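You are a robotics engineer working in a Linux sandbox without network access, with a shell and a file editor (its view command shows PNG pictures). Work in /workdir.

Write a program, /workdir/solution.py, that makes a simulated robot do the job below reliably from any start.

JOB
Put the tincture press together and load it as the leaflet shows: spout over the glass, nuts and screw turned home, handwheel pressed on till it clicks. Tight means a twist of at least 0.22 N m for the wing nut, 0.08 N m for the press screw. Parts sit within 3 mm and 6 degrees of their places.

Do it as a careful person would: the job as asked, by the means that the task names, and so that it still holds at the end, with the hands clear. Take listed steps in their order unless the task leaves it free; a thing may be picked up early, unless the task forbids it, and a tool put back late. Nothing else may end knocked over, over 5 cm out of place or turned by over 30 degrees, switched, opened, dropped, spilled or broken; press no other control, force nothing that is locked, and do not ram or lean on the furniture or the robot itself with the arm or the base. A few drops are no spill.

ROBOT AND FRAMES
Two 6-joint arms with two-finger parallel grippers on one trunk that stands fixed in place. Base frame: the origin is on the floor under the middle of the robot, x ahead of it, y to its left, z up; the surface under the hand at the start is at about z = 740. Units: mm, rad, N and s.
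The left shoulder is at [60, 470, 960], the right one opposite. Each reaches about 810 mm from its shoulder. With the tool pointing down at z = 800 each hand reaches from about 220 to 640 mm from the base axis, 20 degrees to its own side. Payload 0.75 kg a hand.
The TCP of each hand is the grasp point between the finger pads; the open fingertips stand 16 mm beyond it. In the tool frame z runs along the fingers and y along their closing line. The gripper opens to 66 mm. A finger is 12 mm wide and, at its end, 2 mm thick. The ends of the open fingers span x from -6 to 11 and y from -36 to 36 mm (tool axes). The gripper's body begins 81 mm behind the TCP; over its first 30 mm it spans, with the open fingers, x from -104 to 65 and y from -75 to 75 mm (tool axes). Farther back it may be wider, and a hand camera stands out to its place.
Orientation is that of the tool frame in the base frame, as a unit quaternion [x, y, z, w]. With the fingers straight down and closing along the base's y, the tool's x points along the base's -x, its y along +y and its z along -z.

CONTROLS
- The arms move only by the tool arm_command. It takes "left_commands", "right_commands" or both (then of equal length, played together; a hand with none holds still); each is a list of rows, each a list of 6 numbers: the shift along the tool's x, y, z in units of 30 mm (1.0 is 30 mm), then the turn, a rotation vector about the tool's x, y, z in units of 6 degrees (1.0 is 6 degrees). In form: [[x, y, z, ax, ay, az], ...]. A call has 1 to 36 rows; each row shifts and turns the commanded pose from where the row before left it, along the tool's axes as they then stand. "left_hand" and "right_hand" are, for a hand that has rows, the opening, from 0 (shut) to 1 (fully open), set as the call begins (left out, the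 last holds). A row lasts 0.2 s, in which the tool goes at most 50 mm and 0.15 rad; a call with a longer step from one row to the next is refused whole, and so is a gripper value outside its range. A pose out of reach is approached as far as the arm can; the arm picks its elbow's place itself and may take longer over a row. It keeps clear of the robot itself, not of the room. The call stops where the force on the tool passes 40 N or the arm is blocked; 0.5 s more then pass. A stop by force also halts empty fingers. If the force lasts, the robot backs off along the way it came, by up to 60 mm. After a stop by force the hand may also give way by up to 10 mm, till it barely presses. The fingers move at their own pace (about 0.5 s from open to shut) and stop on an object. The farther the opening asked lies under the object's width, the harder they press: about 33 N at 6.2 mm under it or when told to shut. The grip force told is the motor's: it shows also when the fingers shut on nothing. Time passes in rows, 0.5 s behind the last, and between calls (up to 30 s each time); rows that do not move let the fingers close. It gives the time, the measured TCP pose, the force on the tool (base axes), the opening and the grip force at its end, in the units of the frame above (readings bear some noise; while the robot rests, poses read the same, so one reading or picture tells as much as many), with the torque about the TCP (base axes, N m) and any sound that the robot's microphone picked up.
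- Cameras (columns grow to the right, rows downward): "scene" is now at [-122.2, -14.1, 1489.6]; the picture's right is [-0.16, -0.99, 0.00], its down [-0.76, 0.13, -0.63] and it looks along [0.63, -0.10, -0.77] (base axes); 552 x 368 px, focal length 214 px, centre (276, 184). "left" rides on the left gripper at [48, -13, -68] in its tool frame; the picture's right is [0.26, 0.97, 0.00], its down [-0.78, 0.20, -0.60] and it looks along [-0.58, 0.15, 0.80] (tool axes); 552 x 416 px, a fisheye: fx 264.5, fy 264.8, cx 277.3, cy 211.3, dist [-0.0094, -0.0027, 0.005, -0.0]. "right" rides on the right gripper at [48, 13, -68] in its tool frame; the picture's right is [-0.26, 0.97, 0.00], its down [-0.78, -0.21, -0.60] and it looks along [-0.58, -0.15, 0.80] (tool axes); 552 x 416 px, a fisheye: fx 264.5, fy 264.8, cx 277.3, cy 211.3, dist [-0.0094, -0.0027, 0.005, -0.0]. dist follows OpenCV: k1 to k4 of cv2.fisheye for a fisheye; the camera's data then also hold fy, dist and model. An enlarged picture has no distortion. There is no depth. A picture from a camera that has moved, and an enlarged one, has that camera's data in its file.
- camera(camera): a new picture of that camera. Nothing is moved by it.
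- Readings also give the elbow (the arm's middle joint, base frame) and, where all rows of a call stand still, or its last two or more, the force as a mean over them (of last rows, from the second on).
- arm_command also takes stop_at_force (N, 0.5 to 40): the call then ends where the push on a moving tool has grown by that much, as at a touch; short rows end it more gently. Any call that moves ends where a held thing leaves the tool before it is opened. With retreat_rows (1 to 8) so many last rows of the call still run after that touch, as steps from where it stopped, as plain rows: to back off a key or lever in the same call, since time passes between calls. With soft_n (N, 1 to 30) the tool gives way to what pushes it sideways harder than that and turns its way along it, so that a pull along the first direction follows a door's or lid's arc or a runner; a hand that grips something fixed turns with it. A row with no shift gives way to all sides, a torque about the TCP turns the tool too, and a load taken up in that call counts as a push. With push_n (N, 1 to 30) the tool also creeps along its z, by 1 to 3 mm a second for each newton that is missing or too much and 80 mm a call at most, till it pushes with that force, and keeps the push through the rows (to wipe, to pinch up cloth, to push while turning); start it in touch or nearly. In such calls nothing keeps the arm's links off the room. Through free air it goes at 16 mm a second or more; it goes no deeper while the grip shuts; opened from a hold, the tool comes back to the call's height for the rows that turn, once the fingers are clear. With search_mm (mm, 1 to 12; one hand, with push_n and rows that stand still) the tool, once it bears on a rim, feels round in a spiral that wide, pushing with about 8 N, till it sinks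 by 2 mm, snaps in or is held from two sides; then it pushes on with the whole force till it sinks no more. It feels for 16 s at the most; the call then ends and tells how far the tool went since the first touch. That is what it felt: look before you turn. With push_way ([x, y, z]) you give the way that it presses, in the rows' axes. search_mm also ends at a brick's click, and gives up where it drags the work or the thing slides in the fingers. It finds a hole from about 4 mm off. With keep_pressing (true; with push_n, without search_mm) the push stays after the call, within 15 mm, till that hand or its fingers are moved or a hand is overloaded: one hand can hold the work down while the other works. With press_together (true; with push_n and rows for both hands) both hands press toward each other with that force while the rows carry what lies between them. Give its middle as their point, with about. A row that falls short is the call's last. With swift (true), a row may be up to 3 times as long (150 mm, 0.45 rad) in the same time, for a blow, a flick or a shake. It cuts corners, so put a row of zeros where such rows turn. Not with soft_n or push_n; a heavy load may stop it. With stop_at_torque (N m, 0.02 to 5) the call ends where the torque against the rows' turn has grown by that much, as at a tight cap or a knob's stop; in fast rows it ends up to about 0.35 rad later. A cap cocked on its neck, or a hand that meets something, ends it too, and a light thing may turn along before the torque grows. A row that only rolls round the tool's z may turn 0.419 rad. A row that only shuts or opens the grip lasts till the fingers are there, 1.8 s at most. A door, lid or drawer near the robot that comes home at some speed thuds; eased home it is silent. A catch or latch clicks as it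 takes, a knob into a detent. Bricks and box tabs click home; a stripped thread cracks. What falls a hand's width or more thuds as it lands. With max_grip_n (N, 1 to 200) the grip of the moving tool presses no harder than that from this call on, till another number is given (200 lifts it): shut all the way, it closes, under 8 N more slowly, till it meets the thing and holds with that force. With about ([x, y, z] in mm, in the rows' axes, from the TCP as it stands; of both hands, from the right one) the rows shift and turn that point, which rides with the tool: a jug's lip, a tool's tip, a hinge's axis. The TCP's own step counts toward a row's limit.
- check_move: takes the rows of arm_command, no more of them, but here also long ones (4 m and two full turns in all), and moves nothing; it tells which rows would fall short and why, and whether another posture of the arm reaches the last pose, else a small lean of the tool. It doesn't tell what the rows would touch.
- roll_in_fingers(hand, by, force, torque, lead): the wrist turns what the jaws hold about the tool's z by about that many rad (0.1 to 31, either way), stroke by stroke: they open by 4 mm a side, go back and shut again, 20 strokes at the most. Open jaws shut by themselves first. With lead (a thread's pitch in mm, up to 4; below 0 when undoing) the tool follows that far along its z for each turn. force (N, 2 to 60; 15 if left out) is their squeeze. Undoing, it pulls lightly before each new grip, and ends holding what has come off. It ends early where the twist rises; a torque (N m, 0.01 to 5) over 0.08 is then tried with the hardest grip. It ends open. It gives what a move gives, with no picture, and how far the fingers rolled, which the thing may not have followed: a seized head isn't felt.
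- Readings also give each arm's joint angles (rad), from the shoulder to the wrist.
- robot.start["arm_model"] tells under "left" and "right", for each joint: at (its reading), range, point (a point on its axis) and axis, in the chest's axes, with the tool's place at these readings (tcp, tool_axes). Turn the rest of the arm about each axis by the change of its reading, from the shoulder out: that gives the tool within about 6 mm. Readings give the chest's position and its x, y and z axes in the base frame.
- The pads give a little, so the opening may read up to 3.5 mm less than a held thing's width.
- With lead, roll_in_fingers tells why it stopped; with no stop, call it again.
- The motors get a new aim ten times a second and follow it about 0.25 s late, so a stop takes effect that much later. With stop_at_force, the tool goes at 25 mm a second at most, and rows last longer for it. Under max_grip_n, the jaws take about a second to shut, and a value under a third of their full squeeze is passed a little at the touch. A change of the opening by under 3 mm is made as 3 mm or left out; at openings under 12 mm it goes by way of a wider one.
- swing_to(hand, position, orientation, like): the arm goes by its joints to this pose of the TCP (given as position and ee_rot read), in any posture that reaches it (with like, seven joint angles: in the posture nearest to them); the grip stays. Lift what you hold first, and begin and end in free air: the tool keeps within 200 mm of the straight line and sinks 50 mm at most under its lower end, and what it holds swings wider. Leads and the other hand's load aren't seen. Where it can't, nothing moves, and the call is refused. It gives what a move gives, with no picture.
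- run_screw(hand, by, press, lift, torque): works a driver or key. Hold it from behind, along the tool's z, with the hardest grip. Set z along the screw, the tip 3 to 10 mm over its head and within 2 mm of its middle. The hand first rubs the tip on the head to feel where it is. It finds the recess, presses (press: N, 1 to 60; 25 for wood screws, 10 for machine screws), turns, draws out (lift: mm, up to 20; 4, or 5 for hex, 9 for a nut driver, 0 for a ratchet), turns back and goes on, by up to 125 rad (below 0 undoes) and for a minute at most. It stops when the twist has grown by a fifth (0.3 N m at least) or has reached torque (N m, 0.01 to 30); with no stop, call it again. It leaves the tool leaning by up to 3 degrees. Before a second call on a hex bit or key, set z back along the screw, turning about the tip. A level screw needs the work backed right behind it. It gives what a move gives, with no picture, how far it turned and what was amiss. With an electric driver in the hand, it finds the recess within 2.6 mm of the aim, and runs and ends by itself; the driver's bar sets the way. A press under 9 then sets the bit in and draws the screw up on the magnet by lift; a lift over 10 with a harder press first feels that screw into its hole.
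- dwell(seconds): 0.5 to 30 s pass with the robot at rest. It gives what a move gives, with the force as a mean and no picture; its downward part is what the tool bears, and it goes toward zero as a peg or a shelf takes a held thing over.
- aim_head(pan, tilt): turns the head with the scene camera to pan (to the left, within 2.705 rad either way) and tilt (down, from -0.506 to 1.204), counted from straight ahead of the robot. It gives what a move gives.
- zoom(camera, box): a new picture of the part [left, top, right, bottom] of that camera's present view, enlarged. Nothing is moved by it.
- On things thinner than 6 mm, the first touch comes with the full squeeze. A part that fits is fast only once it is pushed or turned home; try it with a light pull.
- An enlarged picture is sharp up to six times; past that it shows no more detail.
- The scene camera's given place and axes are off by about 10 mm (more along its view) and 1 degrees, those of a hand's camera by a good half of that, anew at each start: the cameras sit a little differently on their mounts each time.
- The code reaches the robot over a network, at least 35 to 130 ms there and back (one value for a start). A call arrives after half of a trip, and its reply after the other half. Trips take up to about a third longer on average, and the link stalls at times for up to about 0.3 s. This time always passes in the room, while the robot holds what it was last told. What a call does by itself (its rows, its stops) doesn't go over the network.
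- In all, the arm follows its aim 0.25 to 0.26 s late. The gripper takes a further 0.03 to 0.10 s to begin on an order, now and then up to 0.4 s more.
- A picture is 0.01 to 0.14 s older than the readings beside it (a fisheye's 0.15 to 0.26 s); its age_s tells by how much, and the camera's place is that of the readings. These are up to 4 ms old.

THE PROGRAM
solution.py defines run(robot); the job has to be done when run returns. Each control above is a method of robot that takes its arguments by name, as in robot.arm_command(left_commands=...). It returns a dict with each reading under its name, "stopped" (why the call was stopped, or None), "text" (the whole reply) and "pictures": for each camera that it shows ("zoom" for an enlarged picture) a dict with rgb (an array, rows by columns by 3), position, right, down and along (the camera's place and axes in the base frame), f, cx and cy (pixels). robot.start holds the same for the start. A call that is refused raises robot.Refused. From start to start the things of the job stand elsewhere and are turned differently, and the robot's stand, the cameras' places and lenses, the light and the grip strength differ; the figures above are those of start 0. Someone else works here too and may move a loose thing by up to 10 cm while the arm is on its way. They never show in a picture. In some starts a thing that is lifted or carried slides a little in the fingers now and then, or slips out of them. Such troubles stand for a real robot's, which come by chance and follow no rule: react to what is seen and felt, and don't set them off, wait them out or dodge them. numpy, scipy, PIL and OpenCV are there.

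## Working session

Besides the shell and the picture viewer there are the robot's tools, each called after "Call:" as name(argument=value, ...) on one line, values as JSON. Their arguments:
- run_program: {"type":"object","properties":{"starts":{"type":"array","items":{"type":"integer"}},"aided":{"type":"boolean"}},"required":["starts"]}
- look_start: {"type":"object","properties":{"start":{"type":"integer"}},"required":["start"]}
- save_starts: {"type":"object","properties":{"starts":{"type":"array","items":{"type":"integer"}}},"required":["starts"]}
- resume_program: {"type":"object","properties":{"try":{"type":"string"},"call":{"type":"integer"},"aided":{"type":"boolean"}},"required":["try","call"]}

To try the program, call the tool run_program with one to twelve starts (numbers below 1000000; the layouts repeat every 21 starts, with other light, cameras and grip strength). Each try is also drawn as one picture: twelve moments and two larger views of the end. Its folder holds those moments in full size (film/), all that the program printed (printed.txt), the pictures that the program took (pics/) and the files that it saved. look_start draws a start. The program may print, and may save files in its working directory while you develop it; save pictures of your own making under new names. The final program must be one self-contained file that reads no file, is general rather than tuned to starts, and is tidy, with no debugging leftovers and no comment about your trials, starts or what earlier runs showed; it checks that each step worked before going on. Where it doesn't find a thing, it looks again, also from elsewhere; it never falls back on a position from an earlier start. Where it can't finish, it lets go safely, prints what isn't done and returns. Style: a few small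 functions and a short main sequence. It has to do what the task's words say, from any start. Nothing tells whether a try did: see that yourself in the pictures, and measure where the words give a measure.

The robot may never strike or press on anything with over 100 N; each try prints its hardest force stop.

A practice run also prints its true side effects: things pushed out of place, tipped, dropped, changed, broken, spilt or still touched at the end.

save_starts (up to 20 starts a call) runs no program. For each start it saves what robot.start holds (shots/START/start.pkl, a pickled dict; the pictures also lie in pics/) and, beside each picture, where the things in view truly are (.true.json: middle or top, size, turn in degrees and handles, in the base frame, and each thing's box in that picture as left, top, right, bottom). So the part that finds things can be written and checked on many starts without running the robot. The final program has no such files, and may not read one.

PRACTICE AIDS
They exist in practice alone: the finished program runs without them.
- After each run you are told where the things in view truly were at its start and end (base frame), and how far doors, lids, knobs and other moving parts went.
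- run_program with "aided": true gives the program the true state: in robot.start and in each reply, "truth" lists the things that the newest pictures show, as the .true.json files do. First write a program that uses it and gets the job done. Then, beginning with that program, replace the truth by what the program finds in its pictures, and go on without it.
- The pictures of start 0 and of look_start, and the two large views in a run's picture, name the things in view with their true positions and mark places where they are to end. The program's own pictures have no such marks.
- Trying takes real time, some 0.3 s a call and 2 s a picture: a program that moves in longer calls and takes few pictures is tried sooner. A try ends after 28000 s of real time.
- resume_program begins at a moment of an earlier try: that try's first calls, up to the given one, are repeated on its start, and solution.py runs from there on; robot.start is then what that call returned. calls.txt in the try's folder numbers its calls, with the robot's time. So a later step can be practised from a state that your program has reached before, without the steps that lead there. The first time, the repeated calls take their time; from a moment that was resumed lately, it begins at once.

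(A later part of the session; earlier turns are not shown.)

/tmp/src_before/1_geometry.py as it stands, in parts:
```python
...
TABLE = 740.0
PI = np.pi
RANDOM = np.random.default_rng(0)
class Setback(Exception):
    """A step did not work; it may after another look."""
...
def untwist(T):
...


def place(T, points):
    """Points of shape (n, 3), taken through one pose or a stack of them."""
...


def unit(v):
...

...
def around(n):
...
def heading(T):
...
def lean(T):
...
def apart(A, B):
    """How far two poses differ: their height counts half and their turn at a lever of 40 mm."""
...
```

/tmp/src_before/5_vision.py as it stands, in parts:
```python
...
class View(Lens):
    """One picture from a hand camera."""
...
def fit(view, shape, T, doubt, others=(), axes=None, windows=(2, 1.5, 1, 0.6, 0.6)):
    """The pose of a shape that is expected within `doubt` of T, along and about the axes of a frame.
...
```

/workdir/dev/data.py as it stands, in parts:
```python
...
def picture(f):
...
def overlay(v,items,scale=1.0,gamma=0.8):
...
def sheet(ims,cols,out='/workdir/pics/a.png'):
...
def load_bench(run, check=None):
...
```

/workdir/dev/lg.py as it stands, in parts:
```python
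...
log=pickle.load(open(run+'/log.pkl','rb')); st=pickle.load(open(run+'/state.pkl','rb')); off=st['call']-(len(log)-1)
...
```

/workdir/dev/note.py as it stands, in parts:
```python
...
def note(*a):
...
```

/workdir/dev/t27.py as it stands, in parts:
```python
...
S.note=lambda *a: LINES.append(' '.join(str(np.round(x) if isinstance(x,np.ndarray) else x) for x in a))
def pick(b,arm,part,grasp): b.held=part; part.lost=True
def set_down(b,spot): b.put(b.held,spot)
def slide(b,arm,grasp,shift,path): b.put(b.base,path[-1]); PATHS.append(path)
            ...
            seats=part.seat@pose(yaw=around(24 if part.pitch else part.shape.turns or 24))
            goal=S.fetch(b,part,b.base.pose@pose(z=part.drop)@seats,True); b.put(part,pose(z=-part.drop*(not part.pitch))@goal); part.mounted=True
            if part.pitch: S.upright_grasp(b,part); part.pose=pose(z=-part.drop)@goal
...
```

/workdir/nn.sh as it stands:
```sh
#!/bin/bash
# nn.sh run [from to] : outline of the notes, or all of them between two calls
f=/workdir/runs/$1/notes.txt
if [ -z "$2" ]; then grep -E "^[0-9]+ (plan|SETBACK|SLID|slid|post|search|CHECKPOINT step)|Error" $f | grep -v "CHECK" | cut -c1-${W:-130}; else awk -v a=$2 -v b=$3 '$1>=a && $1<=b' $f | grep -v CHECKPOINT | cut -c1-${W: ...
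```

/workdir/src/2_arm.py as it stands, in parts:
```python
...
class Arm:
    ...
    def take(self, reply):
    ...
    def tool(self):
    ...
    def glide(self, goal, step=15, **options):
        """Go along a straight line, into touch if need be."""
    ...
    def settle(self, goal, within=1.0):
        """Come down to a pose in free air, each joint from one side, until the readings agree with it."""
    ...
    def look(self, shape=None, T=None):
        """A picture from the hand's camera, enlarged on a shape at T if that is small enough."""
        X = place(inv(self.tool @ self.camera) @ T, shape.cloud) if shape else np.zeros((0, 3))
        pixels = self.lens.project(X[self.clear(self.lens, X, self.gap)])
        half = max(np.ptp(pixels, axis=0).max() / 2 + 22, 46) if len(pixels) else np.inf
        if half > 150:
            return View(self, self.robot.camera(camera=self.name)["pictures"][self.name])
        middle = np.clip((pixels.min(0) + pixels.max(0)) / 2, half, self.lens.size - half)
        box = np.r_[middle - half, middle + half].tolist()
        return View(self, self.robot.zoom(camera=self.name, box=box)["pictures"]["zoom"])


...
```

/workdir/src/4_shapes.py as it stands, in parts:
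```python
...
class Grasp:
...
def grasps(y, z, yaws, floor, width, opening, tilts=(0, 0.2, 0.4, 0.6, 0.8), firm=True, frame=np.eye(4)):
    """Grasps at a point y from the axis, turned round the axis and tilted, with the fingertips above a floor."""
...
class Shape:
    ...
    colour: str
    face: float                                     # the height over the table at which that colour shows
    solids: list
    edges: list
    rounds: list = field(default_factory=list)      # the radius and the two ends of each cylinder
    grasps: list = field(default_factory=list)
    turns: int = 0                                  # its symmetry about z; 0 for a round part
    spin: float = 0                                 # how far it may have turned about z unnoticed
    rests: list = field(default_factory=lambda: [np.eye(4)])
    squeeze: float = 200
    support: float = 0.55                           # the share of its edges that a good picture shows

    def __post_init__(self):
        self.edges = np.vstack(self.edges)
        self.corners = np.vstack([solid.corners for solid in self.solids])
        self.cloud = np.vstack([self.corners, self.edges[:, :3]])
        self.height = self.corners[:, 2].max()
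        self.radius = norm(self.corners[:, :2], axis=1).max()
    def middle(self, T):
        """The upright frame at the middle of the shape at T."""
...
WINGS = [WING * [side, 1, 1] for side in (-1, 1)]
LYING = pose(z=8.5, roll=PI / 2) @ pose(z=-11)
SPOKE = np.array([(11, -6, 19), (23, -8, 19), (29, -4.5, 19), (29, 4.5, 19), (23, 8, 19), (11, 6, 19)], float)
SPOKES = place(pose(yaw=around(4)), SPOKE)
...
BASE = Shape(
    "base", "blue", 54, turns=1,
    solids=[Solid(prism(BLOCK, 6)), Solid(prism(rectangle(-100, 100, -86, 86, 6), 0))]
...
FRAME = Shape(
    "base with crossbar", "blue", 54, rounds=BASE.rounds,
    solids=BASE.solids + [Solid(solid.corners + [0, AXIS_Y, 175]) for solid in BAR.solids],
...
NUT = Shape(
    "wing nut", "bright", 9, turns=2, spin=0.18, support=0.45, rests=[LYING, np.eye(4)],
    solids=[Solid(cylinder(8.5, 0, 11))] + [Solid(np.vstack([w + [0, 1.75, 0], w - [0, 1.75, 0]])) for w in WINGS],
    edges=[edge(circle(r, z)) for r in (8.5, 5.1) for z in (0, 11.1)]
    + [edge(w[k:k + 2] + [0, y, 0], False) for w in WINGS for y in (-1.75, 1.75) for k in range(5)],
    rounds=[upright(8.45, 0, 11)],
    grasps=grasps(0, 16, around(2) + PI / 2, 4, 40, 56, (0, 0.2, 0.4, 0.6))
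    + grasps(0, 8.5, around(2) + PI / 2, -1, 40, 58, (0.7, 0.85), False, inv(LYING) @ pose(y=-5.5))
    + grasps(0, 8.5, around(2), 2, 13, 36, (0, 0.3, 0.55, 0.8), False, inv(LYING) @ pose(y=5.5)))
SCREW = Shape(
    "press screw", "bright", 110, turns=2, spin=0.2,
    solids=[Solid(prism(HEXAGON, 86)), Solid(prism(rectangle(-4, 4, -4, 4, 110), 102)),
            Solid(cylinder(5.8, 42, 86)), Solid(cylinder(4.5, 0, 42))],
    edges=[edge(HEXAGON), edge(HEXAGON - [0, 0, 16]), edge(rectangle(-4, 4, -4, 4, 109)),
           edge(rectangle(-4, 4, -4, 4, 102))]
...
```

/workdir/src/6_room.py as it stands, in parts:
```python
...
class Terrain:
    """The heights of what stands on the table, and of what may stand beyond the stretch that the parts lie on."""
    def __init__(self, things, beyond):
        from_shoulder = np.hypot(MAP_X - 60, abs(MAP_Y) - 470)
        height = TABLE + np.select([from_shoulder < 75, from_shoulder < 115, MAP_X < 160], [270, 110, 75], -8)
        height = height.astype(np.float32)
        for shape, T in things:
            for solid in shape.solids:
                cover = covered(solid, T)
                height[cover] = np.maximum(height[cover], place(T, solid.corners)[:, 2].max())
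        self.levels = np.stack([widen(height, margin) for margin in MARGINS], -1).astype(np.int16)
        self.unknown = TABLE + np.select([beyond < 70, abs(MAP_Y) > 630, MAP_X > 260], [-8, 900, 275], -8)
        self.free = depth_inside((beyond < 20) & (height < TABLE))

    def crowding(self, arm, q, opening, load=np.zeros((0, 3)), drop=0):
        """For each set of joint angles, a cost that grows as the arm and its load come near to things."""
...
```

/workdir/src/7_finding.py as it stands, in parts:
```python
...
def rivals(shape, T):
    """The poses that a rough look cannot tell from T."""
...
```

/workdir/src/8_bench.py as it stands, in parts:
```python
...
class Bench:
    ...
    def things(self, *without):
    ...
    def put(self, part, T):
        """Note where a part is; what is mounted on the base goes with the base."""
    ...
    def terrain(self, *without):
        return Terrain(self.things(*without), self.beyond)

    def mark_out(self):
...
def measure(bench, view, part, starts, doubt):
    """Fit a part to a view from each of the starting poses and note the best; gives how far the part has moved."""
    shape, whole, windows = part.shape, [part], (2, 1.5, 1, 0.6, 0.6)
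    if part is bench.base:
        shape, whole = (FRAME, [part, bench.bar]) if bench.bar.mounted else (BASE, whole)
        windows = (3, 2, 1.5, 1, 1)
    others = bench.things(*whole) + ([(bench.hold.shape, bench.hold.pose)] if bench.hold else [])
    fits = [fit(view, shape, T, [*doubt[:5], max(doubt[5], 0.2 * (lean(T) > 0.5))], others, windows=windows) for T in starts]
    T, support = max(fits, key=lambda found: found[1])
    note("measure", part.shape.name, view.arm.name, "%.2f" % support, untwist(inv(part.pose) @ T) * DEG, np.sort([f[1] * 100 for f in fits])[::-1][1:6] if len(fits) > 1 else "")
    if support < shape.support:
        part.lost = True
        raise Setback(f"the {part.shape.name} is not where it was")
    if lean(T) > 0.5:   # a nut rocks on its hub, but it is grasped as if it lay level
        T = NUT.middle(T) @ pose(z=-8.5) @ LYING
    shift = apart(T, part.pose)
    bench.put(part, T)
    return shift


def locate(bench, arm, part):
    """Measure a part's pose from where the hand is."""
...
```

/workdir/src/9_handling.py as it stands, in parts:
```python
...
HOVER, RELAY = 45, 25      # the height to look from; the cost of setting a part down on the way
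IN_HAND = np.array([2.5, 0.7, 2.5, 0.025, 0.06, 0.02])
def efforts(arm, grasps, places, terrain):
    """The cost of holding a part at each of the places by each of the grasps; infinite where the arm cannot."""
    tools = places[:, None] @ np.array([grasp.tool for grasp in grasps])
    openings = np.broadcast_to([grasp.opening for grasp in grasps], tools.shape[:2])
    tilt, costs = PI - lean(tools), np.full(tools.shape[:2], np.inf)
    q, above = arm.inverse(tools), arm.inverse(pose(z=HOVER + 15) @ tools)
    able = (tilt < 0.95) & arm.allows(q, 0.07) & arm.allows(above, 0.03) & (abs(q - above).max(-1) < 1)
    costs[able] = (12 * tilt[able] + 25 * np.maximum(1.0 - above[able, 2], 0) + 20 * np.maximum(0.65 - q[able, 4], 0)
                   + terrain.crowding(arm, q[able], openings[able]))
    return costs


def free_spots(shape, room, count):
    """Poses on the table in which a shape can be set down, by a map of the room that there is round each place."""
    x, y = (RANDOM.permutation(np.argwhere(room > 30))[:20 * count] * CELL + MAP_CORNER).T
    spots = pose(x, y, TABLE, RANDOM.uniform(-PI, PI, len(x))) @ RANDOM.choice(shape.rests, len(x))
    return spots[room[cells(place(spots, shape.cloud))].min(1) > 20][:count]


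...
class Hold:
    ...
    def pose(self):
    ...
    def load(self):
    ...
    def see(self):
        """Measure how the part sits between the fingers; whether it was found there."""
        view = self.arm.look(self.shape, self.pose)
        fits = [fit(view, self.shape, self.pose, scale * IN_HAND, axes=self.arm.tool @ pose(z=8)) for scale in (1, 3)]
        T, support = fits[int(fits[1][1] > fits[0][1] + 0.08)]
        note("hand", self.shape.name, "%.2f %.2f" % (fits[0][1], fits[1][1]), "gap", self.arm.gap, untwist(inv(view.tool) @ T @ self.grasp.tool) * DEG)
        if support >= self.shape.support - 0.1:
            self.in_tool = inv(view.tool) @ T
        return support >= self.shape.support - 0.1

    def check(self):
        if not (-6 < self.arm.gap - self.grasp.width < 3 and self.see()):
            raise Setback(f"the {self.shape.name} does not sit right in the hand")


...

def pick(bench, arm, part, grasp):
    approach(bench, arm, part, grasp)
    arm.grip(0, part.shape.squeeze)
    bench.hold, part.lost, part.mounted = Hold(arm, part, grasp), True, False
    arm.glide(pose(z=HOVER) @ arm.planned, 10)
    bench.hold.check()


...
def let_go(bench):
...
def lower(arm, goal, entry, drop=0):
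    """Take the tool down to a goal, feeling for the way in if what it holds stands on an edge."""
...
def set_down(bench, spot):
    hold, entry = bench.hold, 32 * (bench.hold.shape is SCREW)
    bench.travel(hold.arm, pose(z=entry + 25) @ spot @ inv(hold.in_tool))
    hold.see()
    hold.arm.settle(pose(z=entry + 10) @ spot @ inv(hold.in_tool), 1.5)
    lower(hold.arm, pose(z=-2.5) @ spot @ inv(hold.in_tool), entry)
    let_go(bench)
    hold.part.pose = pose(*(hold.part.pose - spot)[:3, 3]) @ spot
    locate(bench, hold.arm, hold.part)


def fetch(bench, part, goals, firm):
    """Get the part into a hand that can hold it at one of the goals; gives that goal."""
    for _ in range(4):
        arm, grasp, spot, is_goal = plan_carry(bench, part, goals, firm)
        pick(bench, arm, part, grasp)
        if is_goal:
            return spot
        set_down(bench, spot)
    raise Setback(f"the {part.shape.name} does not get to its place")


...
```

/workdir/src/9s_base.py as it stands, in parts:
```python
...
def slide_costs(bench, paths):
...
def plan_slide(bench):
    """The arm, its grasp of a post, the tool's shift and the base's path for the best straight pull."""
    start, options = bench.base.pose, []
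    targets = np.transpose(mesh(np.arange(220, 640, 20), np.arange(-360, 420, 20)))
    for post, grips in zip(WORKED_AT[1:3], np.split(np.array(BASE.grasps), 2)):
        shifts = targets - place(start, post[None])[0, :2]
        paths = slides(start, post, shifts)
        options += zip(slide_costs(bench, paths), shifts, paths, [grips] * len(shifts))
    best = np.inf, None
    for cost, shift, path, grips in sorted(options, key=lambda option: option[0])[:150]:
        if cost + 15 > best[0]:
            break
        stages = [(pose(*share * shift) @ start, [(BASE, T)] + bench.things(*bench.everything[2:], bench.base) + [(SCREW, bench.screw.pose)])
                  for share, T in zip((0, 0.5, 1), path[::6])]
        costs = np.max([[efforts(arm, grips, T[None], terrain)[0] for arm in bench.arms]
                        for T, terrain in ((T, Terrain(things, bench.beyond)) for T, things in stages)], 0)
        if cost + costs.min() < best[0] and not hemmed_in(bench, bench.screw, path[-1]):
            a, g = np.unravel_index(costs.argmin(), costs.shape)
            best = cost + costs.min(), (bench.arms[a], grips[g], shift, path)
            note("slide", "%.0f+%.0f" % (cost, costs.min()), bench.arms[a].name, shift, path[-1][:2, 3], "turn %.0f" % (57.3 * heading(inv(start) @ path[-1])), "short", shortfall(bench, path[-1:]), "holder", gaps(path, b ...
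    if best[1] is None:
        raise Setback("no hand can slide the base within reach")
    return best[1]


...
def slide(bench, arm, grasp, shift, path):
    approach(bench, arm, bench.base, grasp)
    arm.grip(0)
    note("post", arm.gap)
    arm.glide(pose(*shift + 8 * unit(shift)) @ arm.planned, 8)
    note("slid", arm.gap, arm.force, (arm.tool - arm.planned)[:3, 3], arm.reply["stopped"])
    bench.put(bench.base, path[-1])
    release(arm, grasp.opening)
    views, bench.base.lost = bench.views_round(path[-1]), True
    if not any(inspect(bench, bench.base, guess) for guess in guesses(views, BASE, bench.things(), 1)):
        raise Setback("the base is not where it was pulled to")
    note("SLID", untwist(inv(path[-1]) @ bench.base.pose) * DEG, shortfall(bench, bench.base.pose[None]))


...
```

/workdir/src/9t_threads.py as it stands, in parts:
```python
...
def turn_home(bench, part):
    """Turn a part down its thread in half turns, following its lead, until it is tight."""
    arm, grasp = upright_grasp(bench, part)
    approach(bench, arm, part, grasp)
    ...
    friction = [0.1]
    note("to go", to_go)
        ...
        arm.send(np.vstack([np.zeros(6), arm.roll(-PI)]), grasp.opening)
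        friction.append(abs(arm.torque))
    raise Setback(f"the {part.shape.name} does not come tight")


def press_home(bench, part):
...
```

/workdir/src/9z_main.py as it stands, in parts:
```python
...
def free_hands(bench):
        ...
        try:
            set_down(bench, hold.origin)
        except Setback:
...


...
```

View /workdir/pics/a.png

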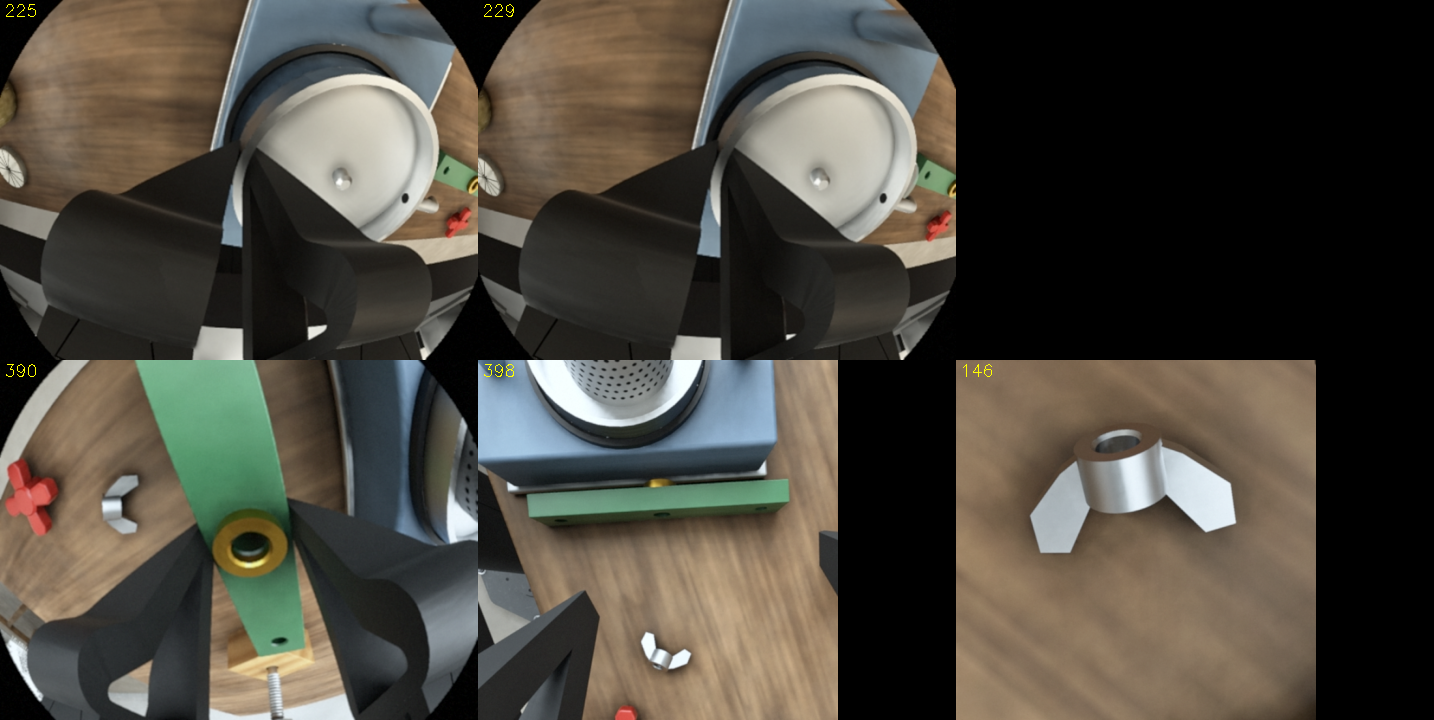

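```bash
cd /workdir; ./nn.sh 030_start0 124 135; ./nn.sh 030_start2 153 177; grep -h "wing nut" runs/030_start0/notes.txt | head -4; cd dev; rm -f ../pics/a.png; H=300 C=4 python3 pv.py 030_start0 129 131 136 138 && cp ../pics/a.png /tmp/b1.png && H=300 C=4 python3 pv.py 030_start2 160 166 170 177 && python3 -c "
from data import *
sheet([np.array(Image.open(f)) for f in ('/tmp/b1.png','/workdir/pics/a.png')],1)"; python3 lg.py 030_start2 170 177
```

```text
124 measure crossbar right 0.86 [ 1.1  0.3  1.3 -0.9 -0.1  0.2] 
124 plan wing nut right [ 450.4 -101.6] goal [ 292. -278.  740.] cost 10+9+0 tilt 0.85
127 measure wing nut right 0.69 [-0.6 -4.5  2.   0.   0.8 -1. ] 
132 measure wing nut right 0.78 [ 0.1 -0.3 -0.1 -0.1 -0.8 -0. ] 
133 at [-1.4  0.1 -1.2 -0.3 -0.2 -0.1]
153 measure base left 0.75 [-1.1 16.9  0.3  0.1 -0.1 -0.3] 
153 measure base left 0.74 [ 0.  0.  0.  0. -0.  0.] 
153 SLID [ 130.1  -58.2    0.3   -0.    -0.1 -114.8] [132.1]
153 slide 233+7 left [-181.7 -121.4] [ 369.3 -139.1] turn 49 short [-36.9] holder [41.7 47.  55.  63.7 67.5]
153 plan wing nut right [ 359.1 -125.9]  [300.8 -94.5 748.5] cost 0+0+44 tilt 0.00
157 measure wing nut right 0.96 [ 0.4 -3.  -0.3 -0.1 -0.1 -0.9] 
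162 measure wing nut right 0.96 [-0.2 -0.2 -0.3 -0.2 -0.  -0.9] 
163 at [-2.9 -1.4  2.1  0.5 -0.4 -0. ]
166 hand wing nut 0.95 0.98 gap 10.9 [ 0.6  0.8 -2.6  0.   5.7 -1.3]
169 hand wing nut 0.89 0.96 gap 10.5 [ 0.6  0.9 -2.6 -0.6  6.3 -1.6]
173 depth -2.5 [1.6 3.  3. ] [-3.7 -7.3 10.5]
177 measure wing nut right 0.39 [ 6.3 -0.8 11.1 -0.1 -5.2  9.7] 
177 SETBACK the wing nut is not where it was [None, None]
58 measure wing nut right 0.73 [-1.4  3.5  0.2 -0.2  2.5  3.9] [72.7 70.3 22.5 21.6 19.4]
58 measure wing nut right 0.81 [-0.   0.8 -0.1 -0.3 -0.1  3.4] 
60 measure wing nut right 0.90 [-2.5  4.5  0.9 -0.8  5.5 -3.2] [87.4 24.5 23.1 23.1 22.1]
60 measure wing nut right 0.94 [ 0.   0.9 -0.  -0.3  0.1 -1.9] 
170 r 8 path 25  t 518.8 [292.8 -84.5 761.9] [-2.2 -3.2  1.7] 10.5  
171 r 11 path 59  t 521.6 [296.8 -77.8 767.3] [0.5 0.7 2. ] 10.5  
172 r 10 path 52  t 524.2 [295.  -80.1 765.3] [1.  0.9 2.1] 10.5  
173 r 8 path 20  t 526.4 [296.3 -76.5 756.6] [-3.7 -7.3 10.5] 10.5  
174 r 5 path 18  t 528.0 [295.8 -74.1 759. ] [-0.3 -3.  -3.4] 10.5  
175 r 3 path 0 {'max_grip_n': 200, 'right_hand': 0.5454545454545454} t 529.4 [296.3 -73.5 759.4] [ 0.1 -1.2 -3.5] 35.7  
176 r 7 path 45  t 531.4 [294.4 -74.5 801.9] [ 0.   0.6 -4.1] 35.7  
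```

View /workdir/pics/a.png

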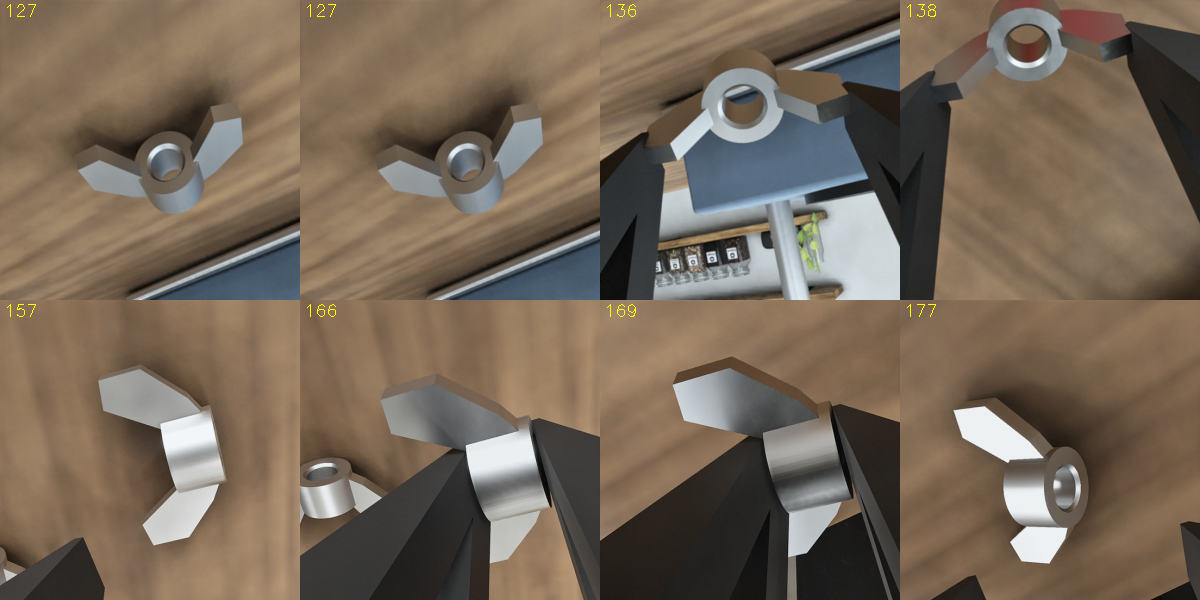

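```bash
cd /workdir/dev && cat >> data.py <<'E'
def run_views(run, check=None):
    """bench with the calibration of a checkpoint and {call: view}"""
    b=load_bench(run,check); R='/workdir/runs/'+run; log=pickle.load(open(R+'/log.pkl','rb')); off=pickle.load(open(R+'/state.pkl','rb'))['call']-(len(log)-1)
    files=iter(f for f in sorted(glob.glob(R+'/pics/*.png')) if '/000_' not in f); todo={}; last=log[0][2]
    for i,(name,kw,out) in enumerate(log):
        if 'left_position' in out: last=out
        if name in('camera','zoom'): todo[i+off]=(kw['camera'],next(files),last)
    def get(c):
        cam,f,state=todo[c]; a=b.arms[cam=='right']; a.take(state); return View(a,picture(f))
    get.calls=list(todo); return b,get
E
cat > t32.py <<'E'
from data import *
b,get=run_views('030_start0','slide'); ims=[]
T0=load_bench('030_start0','surveyed').parts; T0=[p.pose for p in T0 if p.shape is NUT and abs(p.pose[1,3]+100)<20][0]
print([c for c in get.calls if 124<c<140]); T=T0
for c in (127,132):
    v=get(c)
    for d in ([6,6,4,.015,.015,.2],[10,10,10,.3,.3,.3]):
        F,s=fit(v,NUT,T,d); print(c,'%.2f'%s,F[:3,3],NUT.middle(F)[:3,3],'axis',F[:3,2],'x',F[:3,0]); ims.append(overlay(v,[(NUT,F)],300/v.rgb.shape[0]))
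    print('tool',v.tool[:3,3],v.tool[:3,2],'cam',v.pose[:3,3])
G=[g for g in NUT.grasps if g.width==40 and abs(PI-lean(T@g.tool)-.85)<.01]
for c in (136,138):
    v=get(c)
    best=max((fit(v,NUT,v.tool@pose(*RANDOM.normal(size=3)*4)@inv(g.tool),[4,1,4,.03,.2,.03],axes=v.tool)+(g,) for g in G for _ in range(3)),key=lambda f:f[1])
    print(c,best[1],untwist(inv(v.tool)@best[0]@best[2].tool)*DEG,'wing centre in tool',place(inv(v.tool)@best[0],np.array([[0,0,16.5]])), 'nominal',place(inv(best[2].tool),np.array([[0,0,16.5]]))); ims.append(overlay(v,[(NUT,best[0])],300/v.rgb.shape[0]))
sheet(ims,3)
E
rm -f ../pics/a.png; python3 t32.py; python3 lg.py 030_start0 126 136
```

```text
[127, 132, 136, 138]
127 0.66 [ 448.52 -100.36  749.7 ] [437.95 -97.32 749.7 ] axis [-0.96  0.28 -0.  ] x [-0.28 -0.96 -0.02]
127 0.71 [ 448.53 -100.35  749.78] [437.96 -97.3  749.7 ] axis [-0.96  0.28 -0.01] x [-0.28 -0.96 -0.02]
tool [428.91 -91.91 806.51] [ 0.71 -0.21 -0.67] cam [356.2  -61.53 811.57]
132 0.78 [ 448.68 -100.53  749.32] [438.15 -97.34 749.34] axis [-0.96  0.29  0.  ] x [-0.29 -0.96 -0.  ]
132 0.78 [ 448.65 -100.52  749.33] [438.12 -97.33 749.35] axis [-0.96  0.29  0.  ] x [-0.29 -0.96 -0.  ]
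tool [428.43 -94.29 781.43] [ 0.72 -0.21 -0.66] cam [355.26 -65.   786.22]
136 0.618421052631579 [-10.13  -1.29  -9.72   8.03   1.14  -8.01] wing centre in tool [[-6.58 -2.95 -1.47]] nominal [[ 3.5  -0.    8.44]]
138 0.8071428571428572 [-0.73  0.23  9.95 -0.08 40.53 -1.82] wing centre in tool [[ 7.41  0.05 14.09]] nominal [[3.5  0.   8.44]]
126 r 12 path 191  t 355.7 [ 429.1 -108.9  801. ] [-2.9 -5.6  2.9] 57.4  
128 r 11 path 48  t 359.1 [ 429.6 -109.9  778. ] [ 0.1 -0.1  1.7] 57.4  
129 r 10 path 37  t 361.6 [ 428.8 -114.7  776.6] [-3.  -5.4  3. ] 57.4  
130 r 10 path 36  t 364.2 [ 429.8 -112.1  777.2] [-1.8 -4.6  2.2] 57.4  
131 r 10 path 37  t 366.7 [ 429.  -111.9  776.2] [-1.6 -4.1  3.4] 57.4  
133 r 5 path 24  t 368.8 [ 429.1 -112.5  753.6] [-3.7 -7.5  6.4] 57.0  
134 r 3 path 0 {'max_grip_n': 200, 'right_hand': 0.0} t 370.4 [ 429.5 -110.4  753.7] [-2.  -6.4  5.4] 38.8  
135 r 9 path 53  t 372.7 [ 425.8 -113.8  793.8] [ 2.9  6.8 -5.3] 38.8  
```

```bash
cd /workdir && python3 - <<'E'
import re
def sub(f,a,b,n=1):
    s=open(f).read(); assert s.count(a)>=1,(f,a); open(f,'w').write(s.replace(a,b) if n==0 else s.replace(a,b,n))
f='src/4_shapes.py'
sub(f,"""    rests: list = field(default_factory=lambda: [np.eye(4)])
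""","""    rests: tuple = (np.eye(4),)                     # the poses that it can lie in
    leans: tuple = ()                               # those from which it falls upright when let go
""")
sub(f,"""LYING = pose(z=8.5, roll=PI / 2) @ pose(z=-11)
""","""LYING, TIPPED = (pose(z=8.5 * np.cos(dip), roll=PI / 2 + dip) @ pose(z=-11) for dip in (0, 0.55))
""")
sub(f,"""support=0.45, rests=[LYING, np.eye(4)],
""","""support=0.45, rests=(np.eye(4), LYING, TIPPED),
    leans=tuple(pose(z=8.5 * abs(np.sin(roll)), roll=roll) for roll in (-0.42, -0.2, 0.2, 0.42)),
""")
sub(f,"""grasps(0, 16, around(2) + PI / 2, 4, 40, 56, (0, 0.2, 0.4, 0.6))
    + grasps(0, 8.5, around(2) + PI / 2, -1, 40, 58, (0.7, 0.85), False, inv(LYING) @ pose(y=-5.5))
""","""grasps(0, 16, around(2) + PI / 2, 7, 40, 56, (0, 0.2, 0.4, 0.6))
    + grasps(0, 8.5, around(2) + PI / 2, 0, 40, 58, (0.25, 0.5, 0.7, 0.85), False, inv(LYING) @ pose(y=-5.5))
    + grasps(0, 8.5, around(2) + PI / 2, -1, 40, 58, (0, 0.4, 0.75, 0.85), False, inv(TIPPED) @ pose(y=-4.5))
""")
sub(f,'''"base", "blue", 54, turns=1,''','''"base", "blue", 54, turns=1, support=0.45,''')
sub(f,'''"base with crossbar", "blue", 54, rounds''','''"base with crossbar", "blue", 54, support=0.45, rounds''')
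sub('src/2_arm.py',"/ 2 + 22, 46)","/ 2 + 28, 50)")
f='src/6_room.py'
sub(f,"[270, 110, 75], -8)","[270, 110, 75], -4)")
f='src/8_bench.py'
sub(f,"""        return Terrain(self.things(*without), self.beyond)
""","""        \"\"\"A lost part is still steered clear of where it last was.\"\"\"
        without += (self.hold.part,) if self.hold else ()
        return Terrain([(part.shape, part.pose) for part in self.everything
                        if part.pose is not None and part not in without], self.beyond)
""")
sub(f,"""    if support < shape.support:""","""    if support < (0.62 if lean(T) > 0.5 else shape.support):""")
sub(f,"""    if lean(T) > 0.5:   # a nut""","""    if shape is NUT and abs(lean(T) - PI / 2) < 0.27:   # a nut""")
f='src/9_handling.py'
sub(f,"@ RANDOM.choice(shape.rests, len(x))","@ RANDOM.choice(shape.rests + shape.leans, len(x))")
sub(f,"""                   + terrain.crowding(arm, q[able], openings[able]))
    return costs
""","""                   + terrain.crowding(arm, q[able], openings[able]))
    return costs + 20 * np.where(lean(places) < 0.5, lean(places), 0)[:, None]
""")
sub(f,"""        view = self.arm.look(self.shape, self.pose)
        fits = [fit(view, self.shape, self.pose, scale * IN_HAND, axes=self.arm.tool @ pose(z=8)) for scale in (1, 3)]
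        T, support = fits[int(fits[1][1] > fits[0][1] + 0.08)]
        note("hand", self.shape.name, "%.2f %.2f" % (fits[0][1], fits[1][1]), "gap",""","""        view, pads = self.arm.look(self.shape, self.pose), self.arm.tool @ pose(z=8)
        close = fit(view, self.shape, self.pose, IN_HAND, axes=pads)
        wide = max((fit(view, self.shape, pads @ pose(pitch=swing) @ inv(pads) @ self.pose, 3 * IN_HAND, axes=pads)
                    for swing in (0, -0.3, 0.3, -0.6, 0.6)), key=lambda found: found[1])
        T, support = wide if wide[1] > close[1] + 0.1 else close
        note("hand", self.shape.name, "%.2f %.2f" % (close[1], wide[1]), "gap",""")
sub(f,"""    def check(self):
        if not (-6 < self.arm.gap - self.grasp.width < 3 and self.see()):
            raise Setback(f"the {self.shape.name} does not sit right in the hand")
""","""    def efforts(self, places, terrain):
        return efforts(self.arm, [Grasp(inv(self.in_tool), self.grasp.width, self.grasp.opening)], places, terrain)[:, 0]

    def check(self, bench, goal):
        \"\"\"Make sure that the part is held, and not so askew that the hand cannot take it to the goal.\"\"\"
        if not (-6 < self.arm.gap - self.grasp.width < 3 and self.see()):
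            raise Setback(f"the {self.shape.name} is not in the hand as it should be")
        if apart(self.in_tool @ self.grasp.tool, np.eye(4)) > 9 and self.efforts(goal[None], bench.terrain())[0] > 60:
            raise Setback(f"the {self.shape.name} has slid in the hand")
""")
sub(f,"""    arm.glide(pose(z=HOVER) @ arm.planned, 10)
    bench.hold.check()
""","""    arm.glide(pose(z=HOVER) @ arm.planned, 10)
""")
sub(f,"""        pick(bench, arm, part, grasp)
        if is_goal:""","""        pick(bench, arm, part, grasp)
        bench.hold.check(bench, spot)
        if is_goal:""")
sub(f,"""    for _ in range(4):
        arm, grasp, spot, is_goal""","""    for _ in range(6):
        arm, grasp, spot, is_goal""")
sub(f,"""        hold.check()
""","""        hold.check(bench, bench.base.pose @ pose(z=hold.part.drop) @ seat)
""")
sub(f,"""    lower(hold.arm, pose(z=-2.5) @ spot @ inv(hold.in_tool), entry)
    let_go(bench)
    hold.part.pose = pose(*(hold.part.pose - spot)[:3, 3]) @ spot
    locate(bench, hold.arm, hold.part)
""","""    lower(hold.arm, pose(z=-1) @ spot @ inv(hold.in_tool), entry)
    let_go(bench)
    hold.part.pose = pose(*(hold.part.pose - spot)[:2, 3]) @ spot
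    view = hold.arm.look(hold.shape, hold.part.pose)
    measure(bench, view, hold.part, rivals(hold.shape, hold.part.pose), [6, 6, 4, 0.015, 0.015, 0])


def put_aside(bench):
    \"\"\"Set down what is held, at a place that suits the way it now sits in the fingers.\"\"\"
    hold, terrain = bench.hold, bench.terrain()
    spots = np.concatenate([[hold.origin], free_spots(hold.shape, terrain.free, 1500 * (hold.shape is not SCREW))])
    costs = hold.efforts(spots, terrain) + norm((spots - hold.origin)[:, :3, 3], axis=1) / 30 + 10 * (lean(spots) > 0.5)
    set_down(bench, spots[costs.argmin()])
""")
sub('src/9z_main.py',"set_down(bench, hold.origin)","put_aside(bench)")
f='src/9t_threads.py'
sub(f,"""        friction.append(abs(arm.torque))
""","""        friction.append(abs(arm.torque))
        if apart(arm.tool, arm.planned) > 1.5:
            arm.settle(arm.planned)
""")
f='src/9s_base.py'
sub(f,"""    arm.glide(pose(*shift + 8 * unit(shift)) @ arm.planned, 8)
    note("slid", arm.gap, arm.force, (arm.tool - arm.planned)[:3, 3], arm.reply["stopped"])
""","""    start, way = arm.tool[:2, 3], unit(shift)
    for _ in range(int(norm(shift) / 20) + 6):      # the arm gives under the load, so its aim leads by more and more
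        gone = (arm.tool[:2, 3] - start) @ way
        ahead = start + way * min(gone + 24, norm(shift)) - arm.tool[:2, 3]
        note("pull", gone.round(), "off", np.cross([*way, 0], [*(arm.tool[:2, 3] - start), 0])[2].round(), (arm.tool - arm.planned)[:3, 3], arm.force)
        if norm(ahead) < 5 or not arm.glide(pose(*ahead) @ arm.planned, 8):
            break
    note("slid", arm.gap, arm.force, (arm.tool - arm.planned)[:3, 3], arm.reply["stopped"])
""")
sub(f,"""        options += zip(slide_costs(bench, paths), shifts, paths, [grips] * len(shifts))
    best = np.inf, None
    for cost, shift, path, grips in sorted(""","""        costs = slide_costs(bench, paths)
        for arm in bench.arms:
            out = place(start, post[None])[0, :2] - arm.shoulder[:2]
            lever = abs(shifts @ [out[1], -out[0]]) / (norm(shifts, axis=1) + 1)    # of the pull about the shoulder
            strain = 0.3 * np.maximum(lever - 450, 0) + 300 * (lever > 580) + 1000 * (norm(out) > 790)
            options += [(*option, arm, grips) for option in zip(costs + strain, shifts, paths)]
    best = np.inf, None
    for cost, shift, path, arm, grips in sorted(""")
sub(f,"""        costs = np.max([[efforts(arm, grips, T[None], terrain)[0] for arm in bench.arms]
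                        for T, terrain in ((T, Terrain(things, bench.beyond)) for T, things in stages)], 0)
""","""        costs = np.max([efforts(arm, grips, T[None], Terrain(things, bench.beyond))[0] for T, things in stages], 0)
""")
sub(f,"""            a, g = np.unravel_index(costs.argmin(), costs.shape)
            best = cost + costs.min(), (bench.arms[a], grips[g], shift, path)
            note("slide", "%.0f+%.0f" % (cost, costs.min()), bench.arms[a].name,""","""            best = cost + costs.min(), (arm, grips[costs.argmin()], shift, path)
            note("slide", "%.0f+%.0f" % (cost, costs.min()), arm.name,""")
sub('dev/t27.py',"def pick(b,arm,part,grasp): b.held=part; part.lost=True","def pick(b,arm,part,grasp): b.held=part; b.hold=types.SimpleNamespace(part=part,check=lambda *a:0)")
sub('dev/t27.py',"def set_down(b,spot): b.put(b.held,spot)","def set_down(b,spot): b.put(b.held,pose(*spot[:2,3],TABLE,heading(spot)) if lean(spot)<.5 else spot); b.hold=None")
sub('dev/t27.py',"part.mounted=True","part.mounted=True; b.hold=None")
E
cd dev; (python3 t27.py 0 1 2 3 4 5 6 7 8 9 > /tmp/o1 2>&1 &  python3 t27.py 10 11 12 13 14 15 16 17 18 19 > /tmp/o2 2>&1; wait); cat /tmp/o1 /tmp/o2 | cut -c1-200; rm -f ../pics/a.png; python3 t28.py 0 1 2 3 4 5 6 7 8 9 10 11 12 13 15 16 17 18 19
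```

```text
0 ok [] 10+5s aside 4 carries 11 slides 1 ['slide 142+14 right [-357.  -54.] [299. -49.] turn 75 short [-49.] holder [45. 53. 52. 54. 81.]']
1 ok [] 11+8s aside 2 carries 11 slides 1 ['slide 69+7 right [-115.  -35.] [300.  21.] turn 6 short [-32.] holder [140. 140. 142. 144. 148.]']
2 ok [] 13+6s aside 2 carries 12 slides 1 ['slide 252+10 right [-304.  114.] [359.  53.] turn -91 short [-13.] holder [ 31.  44.  81. 127. 129.]']
3 no hand can take the wing nut there [] 22+0s aside 9 carries 0 slides 1 ['slide 75+14 left [-287.   37.] [291.  35.] turn -87 short [-36.] holder [ 62.  67. 101.  54. 115.]']
4 no hand can take the wing nut there [] 18+0s aside 11 carries 0 slides 1 ['slide 133+15 left [-299.   68.] [309.  79.] turn -89 short [-24.] holder [ 39.  55.  60. 118. 121.]']
5 ok [] 9+7s aside 2 carries 12 slides 1 ['slide 93+9 right [-261.  -57.] [313. -93.] turn 72 short [-28.] holder [ 96. 112. 132. 139. 157.]']
6 ok [] 8+7s aside 2 carries 11 slides 1 ['slide 98+17 left [-319.   96.] [296.  83.] turn -90 short [-25.] holder [ 59.  56.  74. 119. 103.]']
7 no hand can turn the wing nut [] 17+0s aside 13 carries 0 slides 1 ['slide 281+7 left [-283. -131.] [355.  54.] turn 91 short [-8.] holder [113. 104. 106. 118. 140.]']
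8 no hand can take the crossbar there [] 15+0s aside 8 carries 0 slides 1 ['slide 179+9 left [-303. -131.] [336. -35.] turn 78 short [-9.] holder [138.  97.  90. 109. 131.]']
9 ok [] 9+7s aside 2 carries 13 slides 1 ['slide 153+12 right [-225. -148.] [ 357. -139.] turn 81 short [-26.] holder [67. 35. 22. 29. 52.]']
10 ok [] 14+7s aside 3 carries 11 slides 1 ['slide 140+14 right [-281. -125.] [298. -78.] turn 86 short [-17.] holder [ 89. 101. 103. 115. 141.]']
11 ok [] 11+7s aside 2 carries 12 slides 1 ['slide 100+7 right [-270.   85.] [299. -92.] turn -69 short [-26.] holder [ 48.  38.  95. 114. 112.]']
12 ok [] 11+9s aside 1 carries 13 slides 1 ['slide 289+9 right [-199. -137.] [ 384. -133.] turn -36 short [-7.] holder [102.  48.   2.   4.   6.]']
13 no hand can take the wing nut there [] 7+0s aside 1 carries 0 slides 0 ['slide 321+7 left [-176.  -18.] [370. 102.] turn -49 short [-7.] holder [ 67.  62. 109. 135. 143.]']
14 ok [] 2+9s aside 0 carries 13 slides 0 []
15 ok [] 11+6s aside 3 carries 11 slides 1 ['slide 117+7 right [-359.   81.] [296. -37.] turn -96 short [-37.] holder [119. 150.  97. 170. 162.]']
16 ok [] 10+6s aside 3 carries 13 slides 1 ['slide 212+7 right [-232.  -82.] [351. -99.] turn -57 short [-11.] holder [70. 23. 64. 76. 69.]']
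17 ok [] 12+8s aside 2 carries 12 slides 1 ['slide 121+7 left [-235.  -39.] [316.  37.] turn 46 short [-24.] holder [105. 106. 106. 102. 106.]']
18 ok [] 10+6s aside 3 carries 11 slides 1 ['slide 122+22 right [-218. -181.] [317. -39.] turn 84 short [-27.] holder [156. 121.  90.  76.  83.]']
19 ok ['bundle'] 13+4s aside 3 carries 10 slides 1 ['slide 139+15 right [-167. -209.] [ 372. -107.] turn 80 short [-26.] holder [93. 63. 68. 56. 38.]']
```

```bash
cd /workdir/dev && python3 -c "
import pickle
for s in (3,7): print(*[l[:110] for l in pickle.load(open('/tmp/plan%d.pkl'%s,'rb'))[3] if l.startswith('plan')],sep='\n'); print()"
```

```text
plan glass right [247.  43.] goal [ 216. -136.  740.] cost 0+0+0 tilt 0.00
plan wing nut left [258. -23.] goal [384. 214. 740.] cost 1+0+0 tilt 0.00
plan glass right [ 216. -136.] goal [333.  -5. 748.] cost 0+2+0 tilt 0.00
plan pan left [446. 305.] goal [272.  54. 796.] cost 0+2+0 tilt 0.00
plan disc left [269. 328.] goal [272.  54. 800.] cost 7+25+0 tilt 0.60
plan sleeve left [299. 442.] goal [272.  54. 800.] cost 1+2+0 tilt 0.00
plan bundle left [247. 203.] goal [272.  54. 846.] cost 1+0+0 tilt 0.00
plan plate right [ 468. -311.] goal [272.  54. 850.] cost 0+9+0 tilt 0.00
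plan crossbar right [ 289. -197.] goal [272.  54. 915.] cost 3+6+0 tilt 0.20

plan disc left [314. 219.] goal [330. 234. 740.] cost 1+1+0 tilt 0.00
plan crossbar left [483. -35.] goal [514. 310. 740.] cost 9+8+0 tilt 0.55
plan wing nut right [331. -40.] goal [ 310. -124.  740.] cost 0+0+0 tilt 0.00
plan wing nut left [335. 110.] goal [360. 496. 740.] cost 0+3+0 tilt 0.00
plan glass left [321. 313.] goal [355.  -4. 748.] cost 1+4+0 tilt 0.00
plan pan left [584. 424.] goal [355.  80. 796.] cost 0+2+0 tilt 0.00
plan disc left [330. 234.] goal [355.  80. 800.] cost 1+16+0 tilt 0.00
plan sleeve left [437. 414.] goal [355.  80. 800.] cost 0+1+0 tilt 0.00
plan bundle left [473. 505.] goal [355.  80. 846.] cost 0+0+0 tilt 0.00
plan plate right [ 405. -101.] goal [355.  80. 850.] cost 5+10+0 tilt 0.40
plan crossbar left [514. 310.] goal [355.  80. 915.] cost 0+0+0 tilt 0.00
plan wing nut right [ 310. -124.] goal [280.  80. 939.] cost 5+9+0 tilt 0.40
plan wing nut left [360. 496.] goal [430.  81. 939.] cost 2+3+0 tilt 0.20
```

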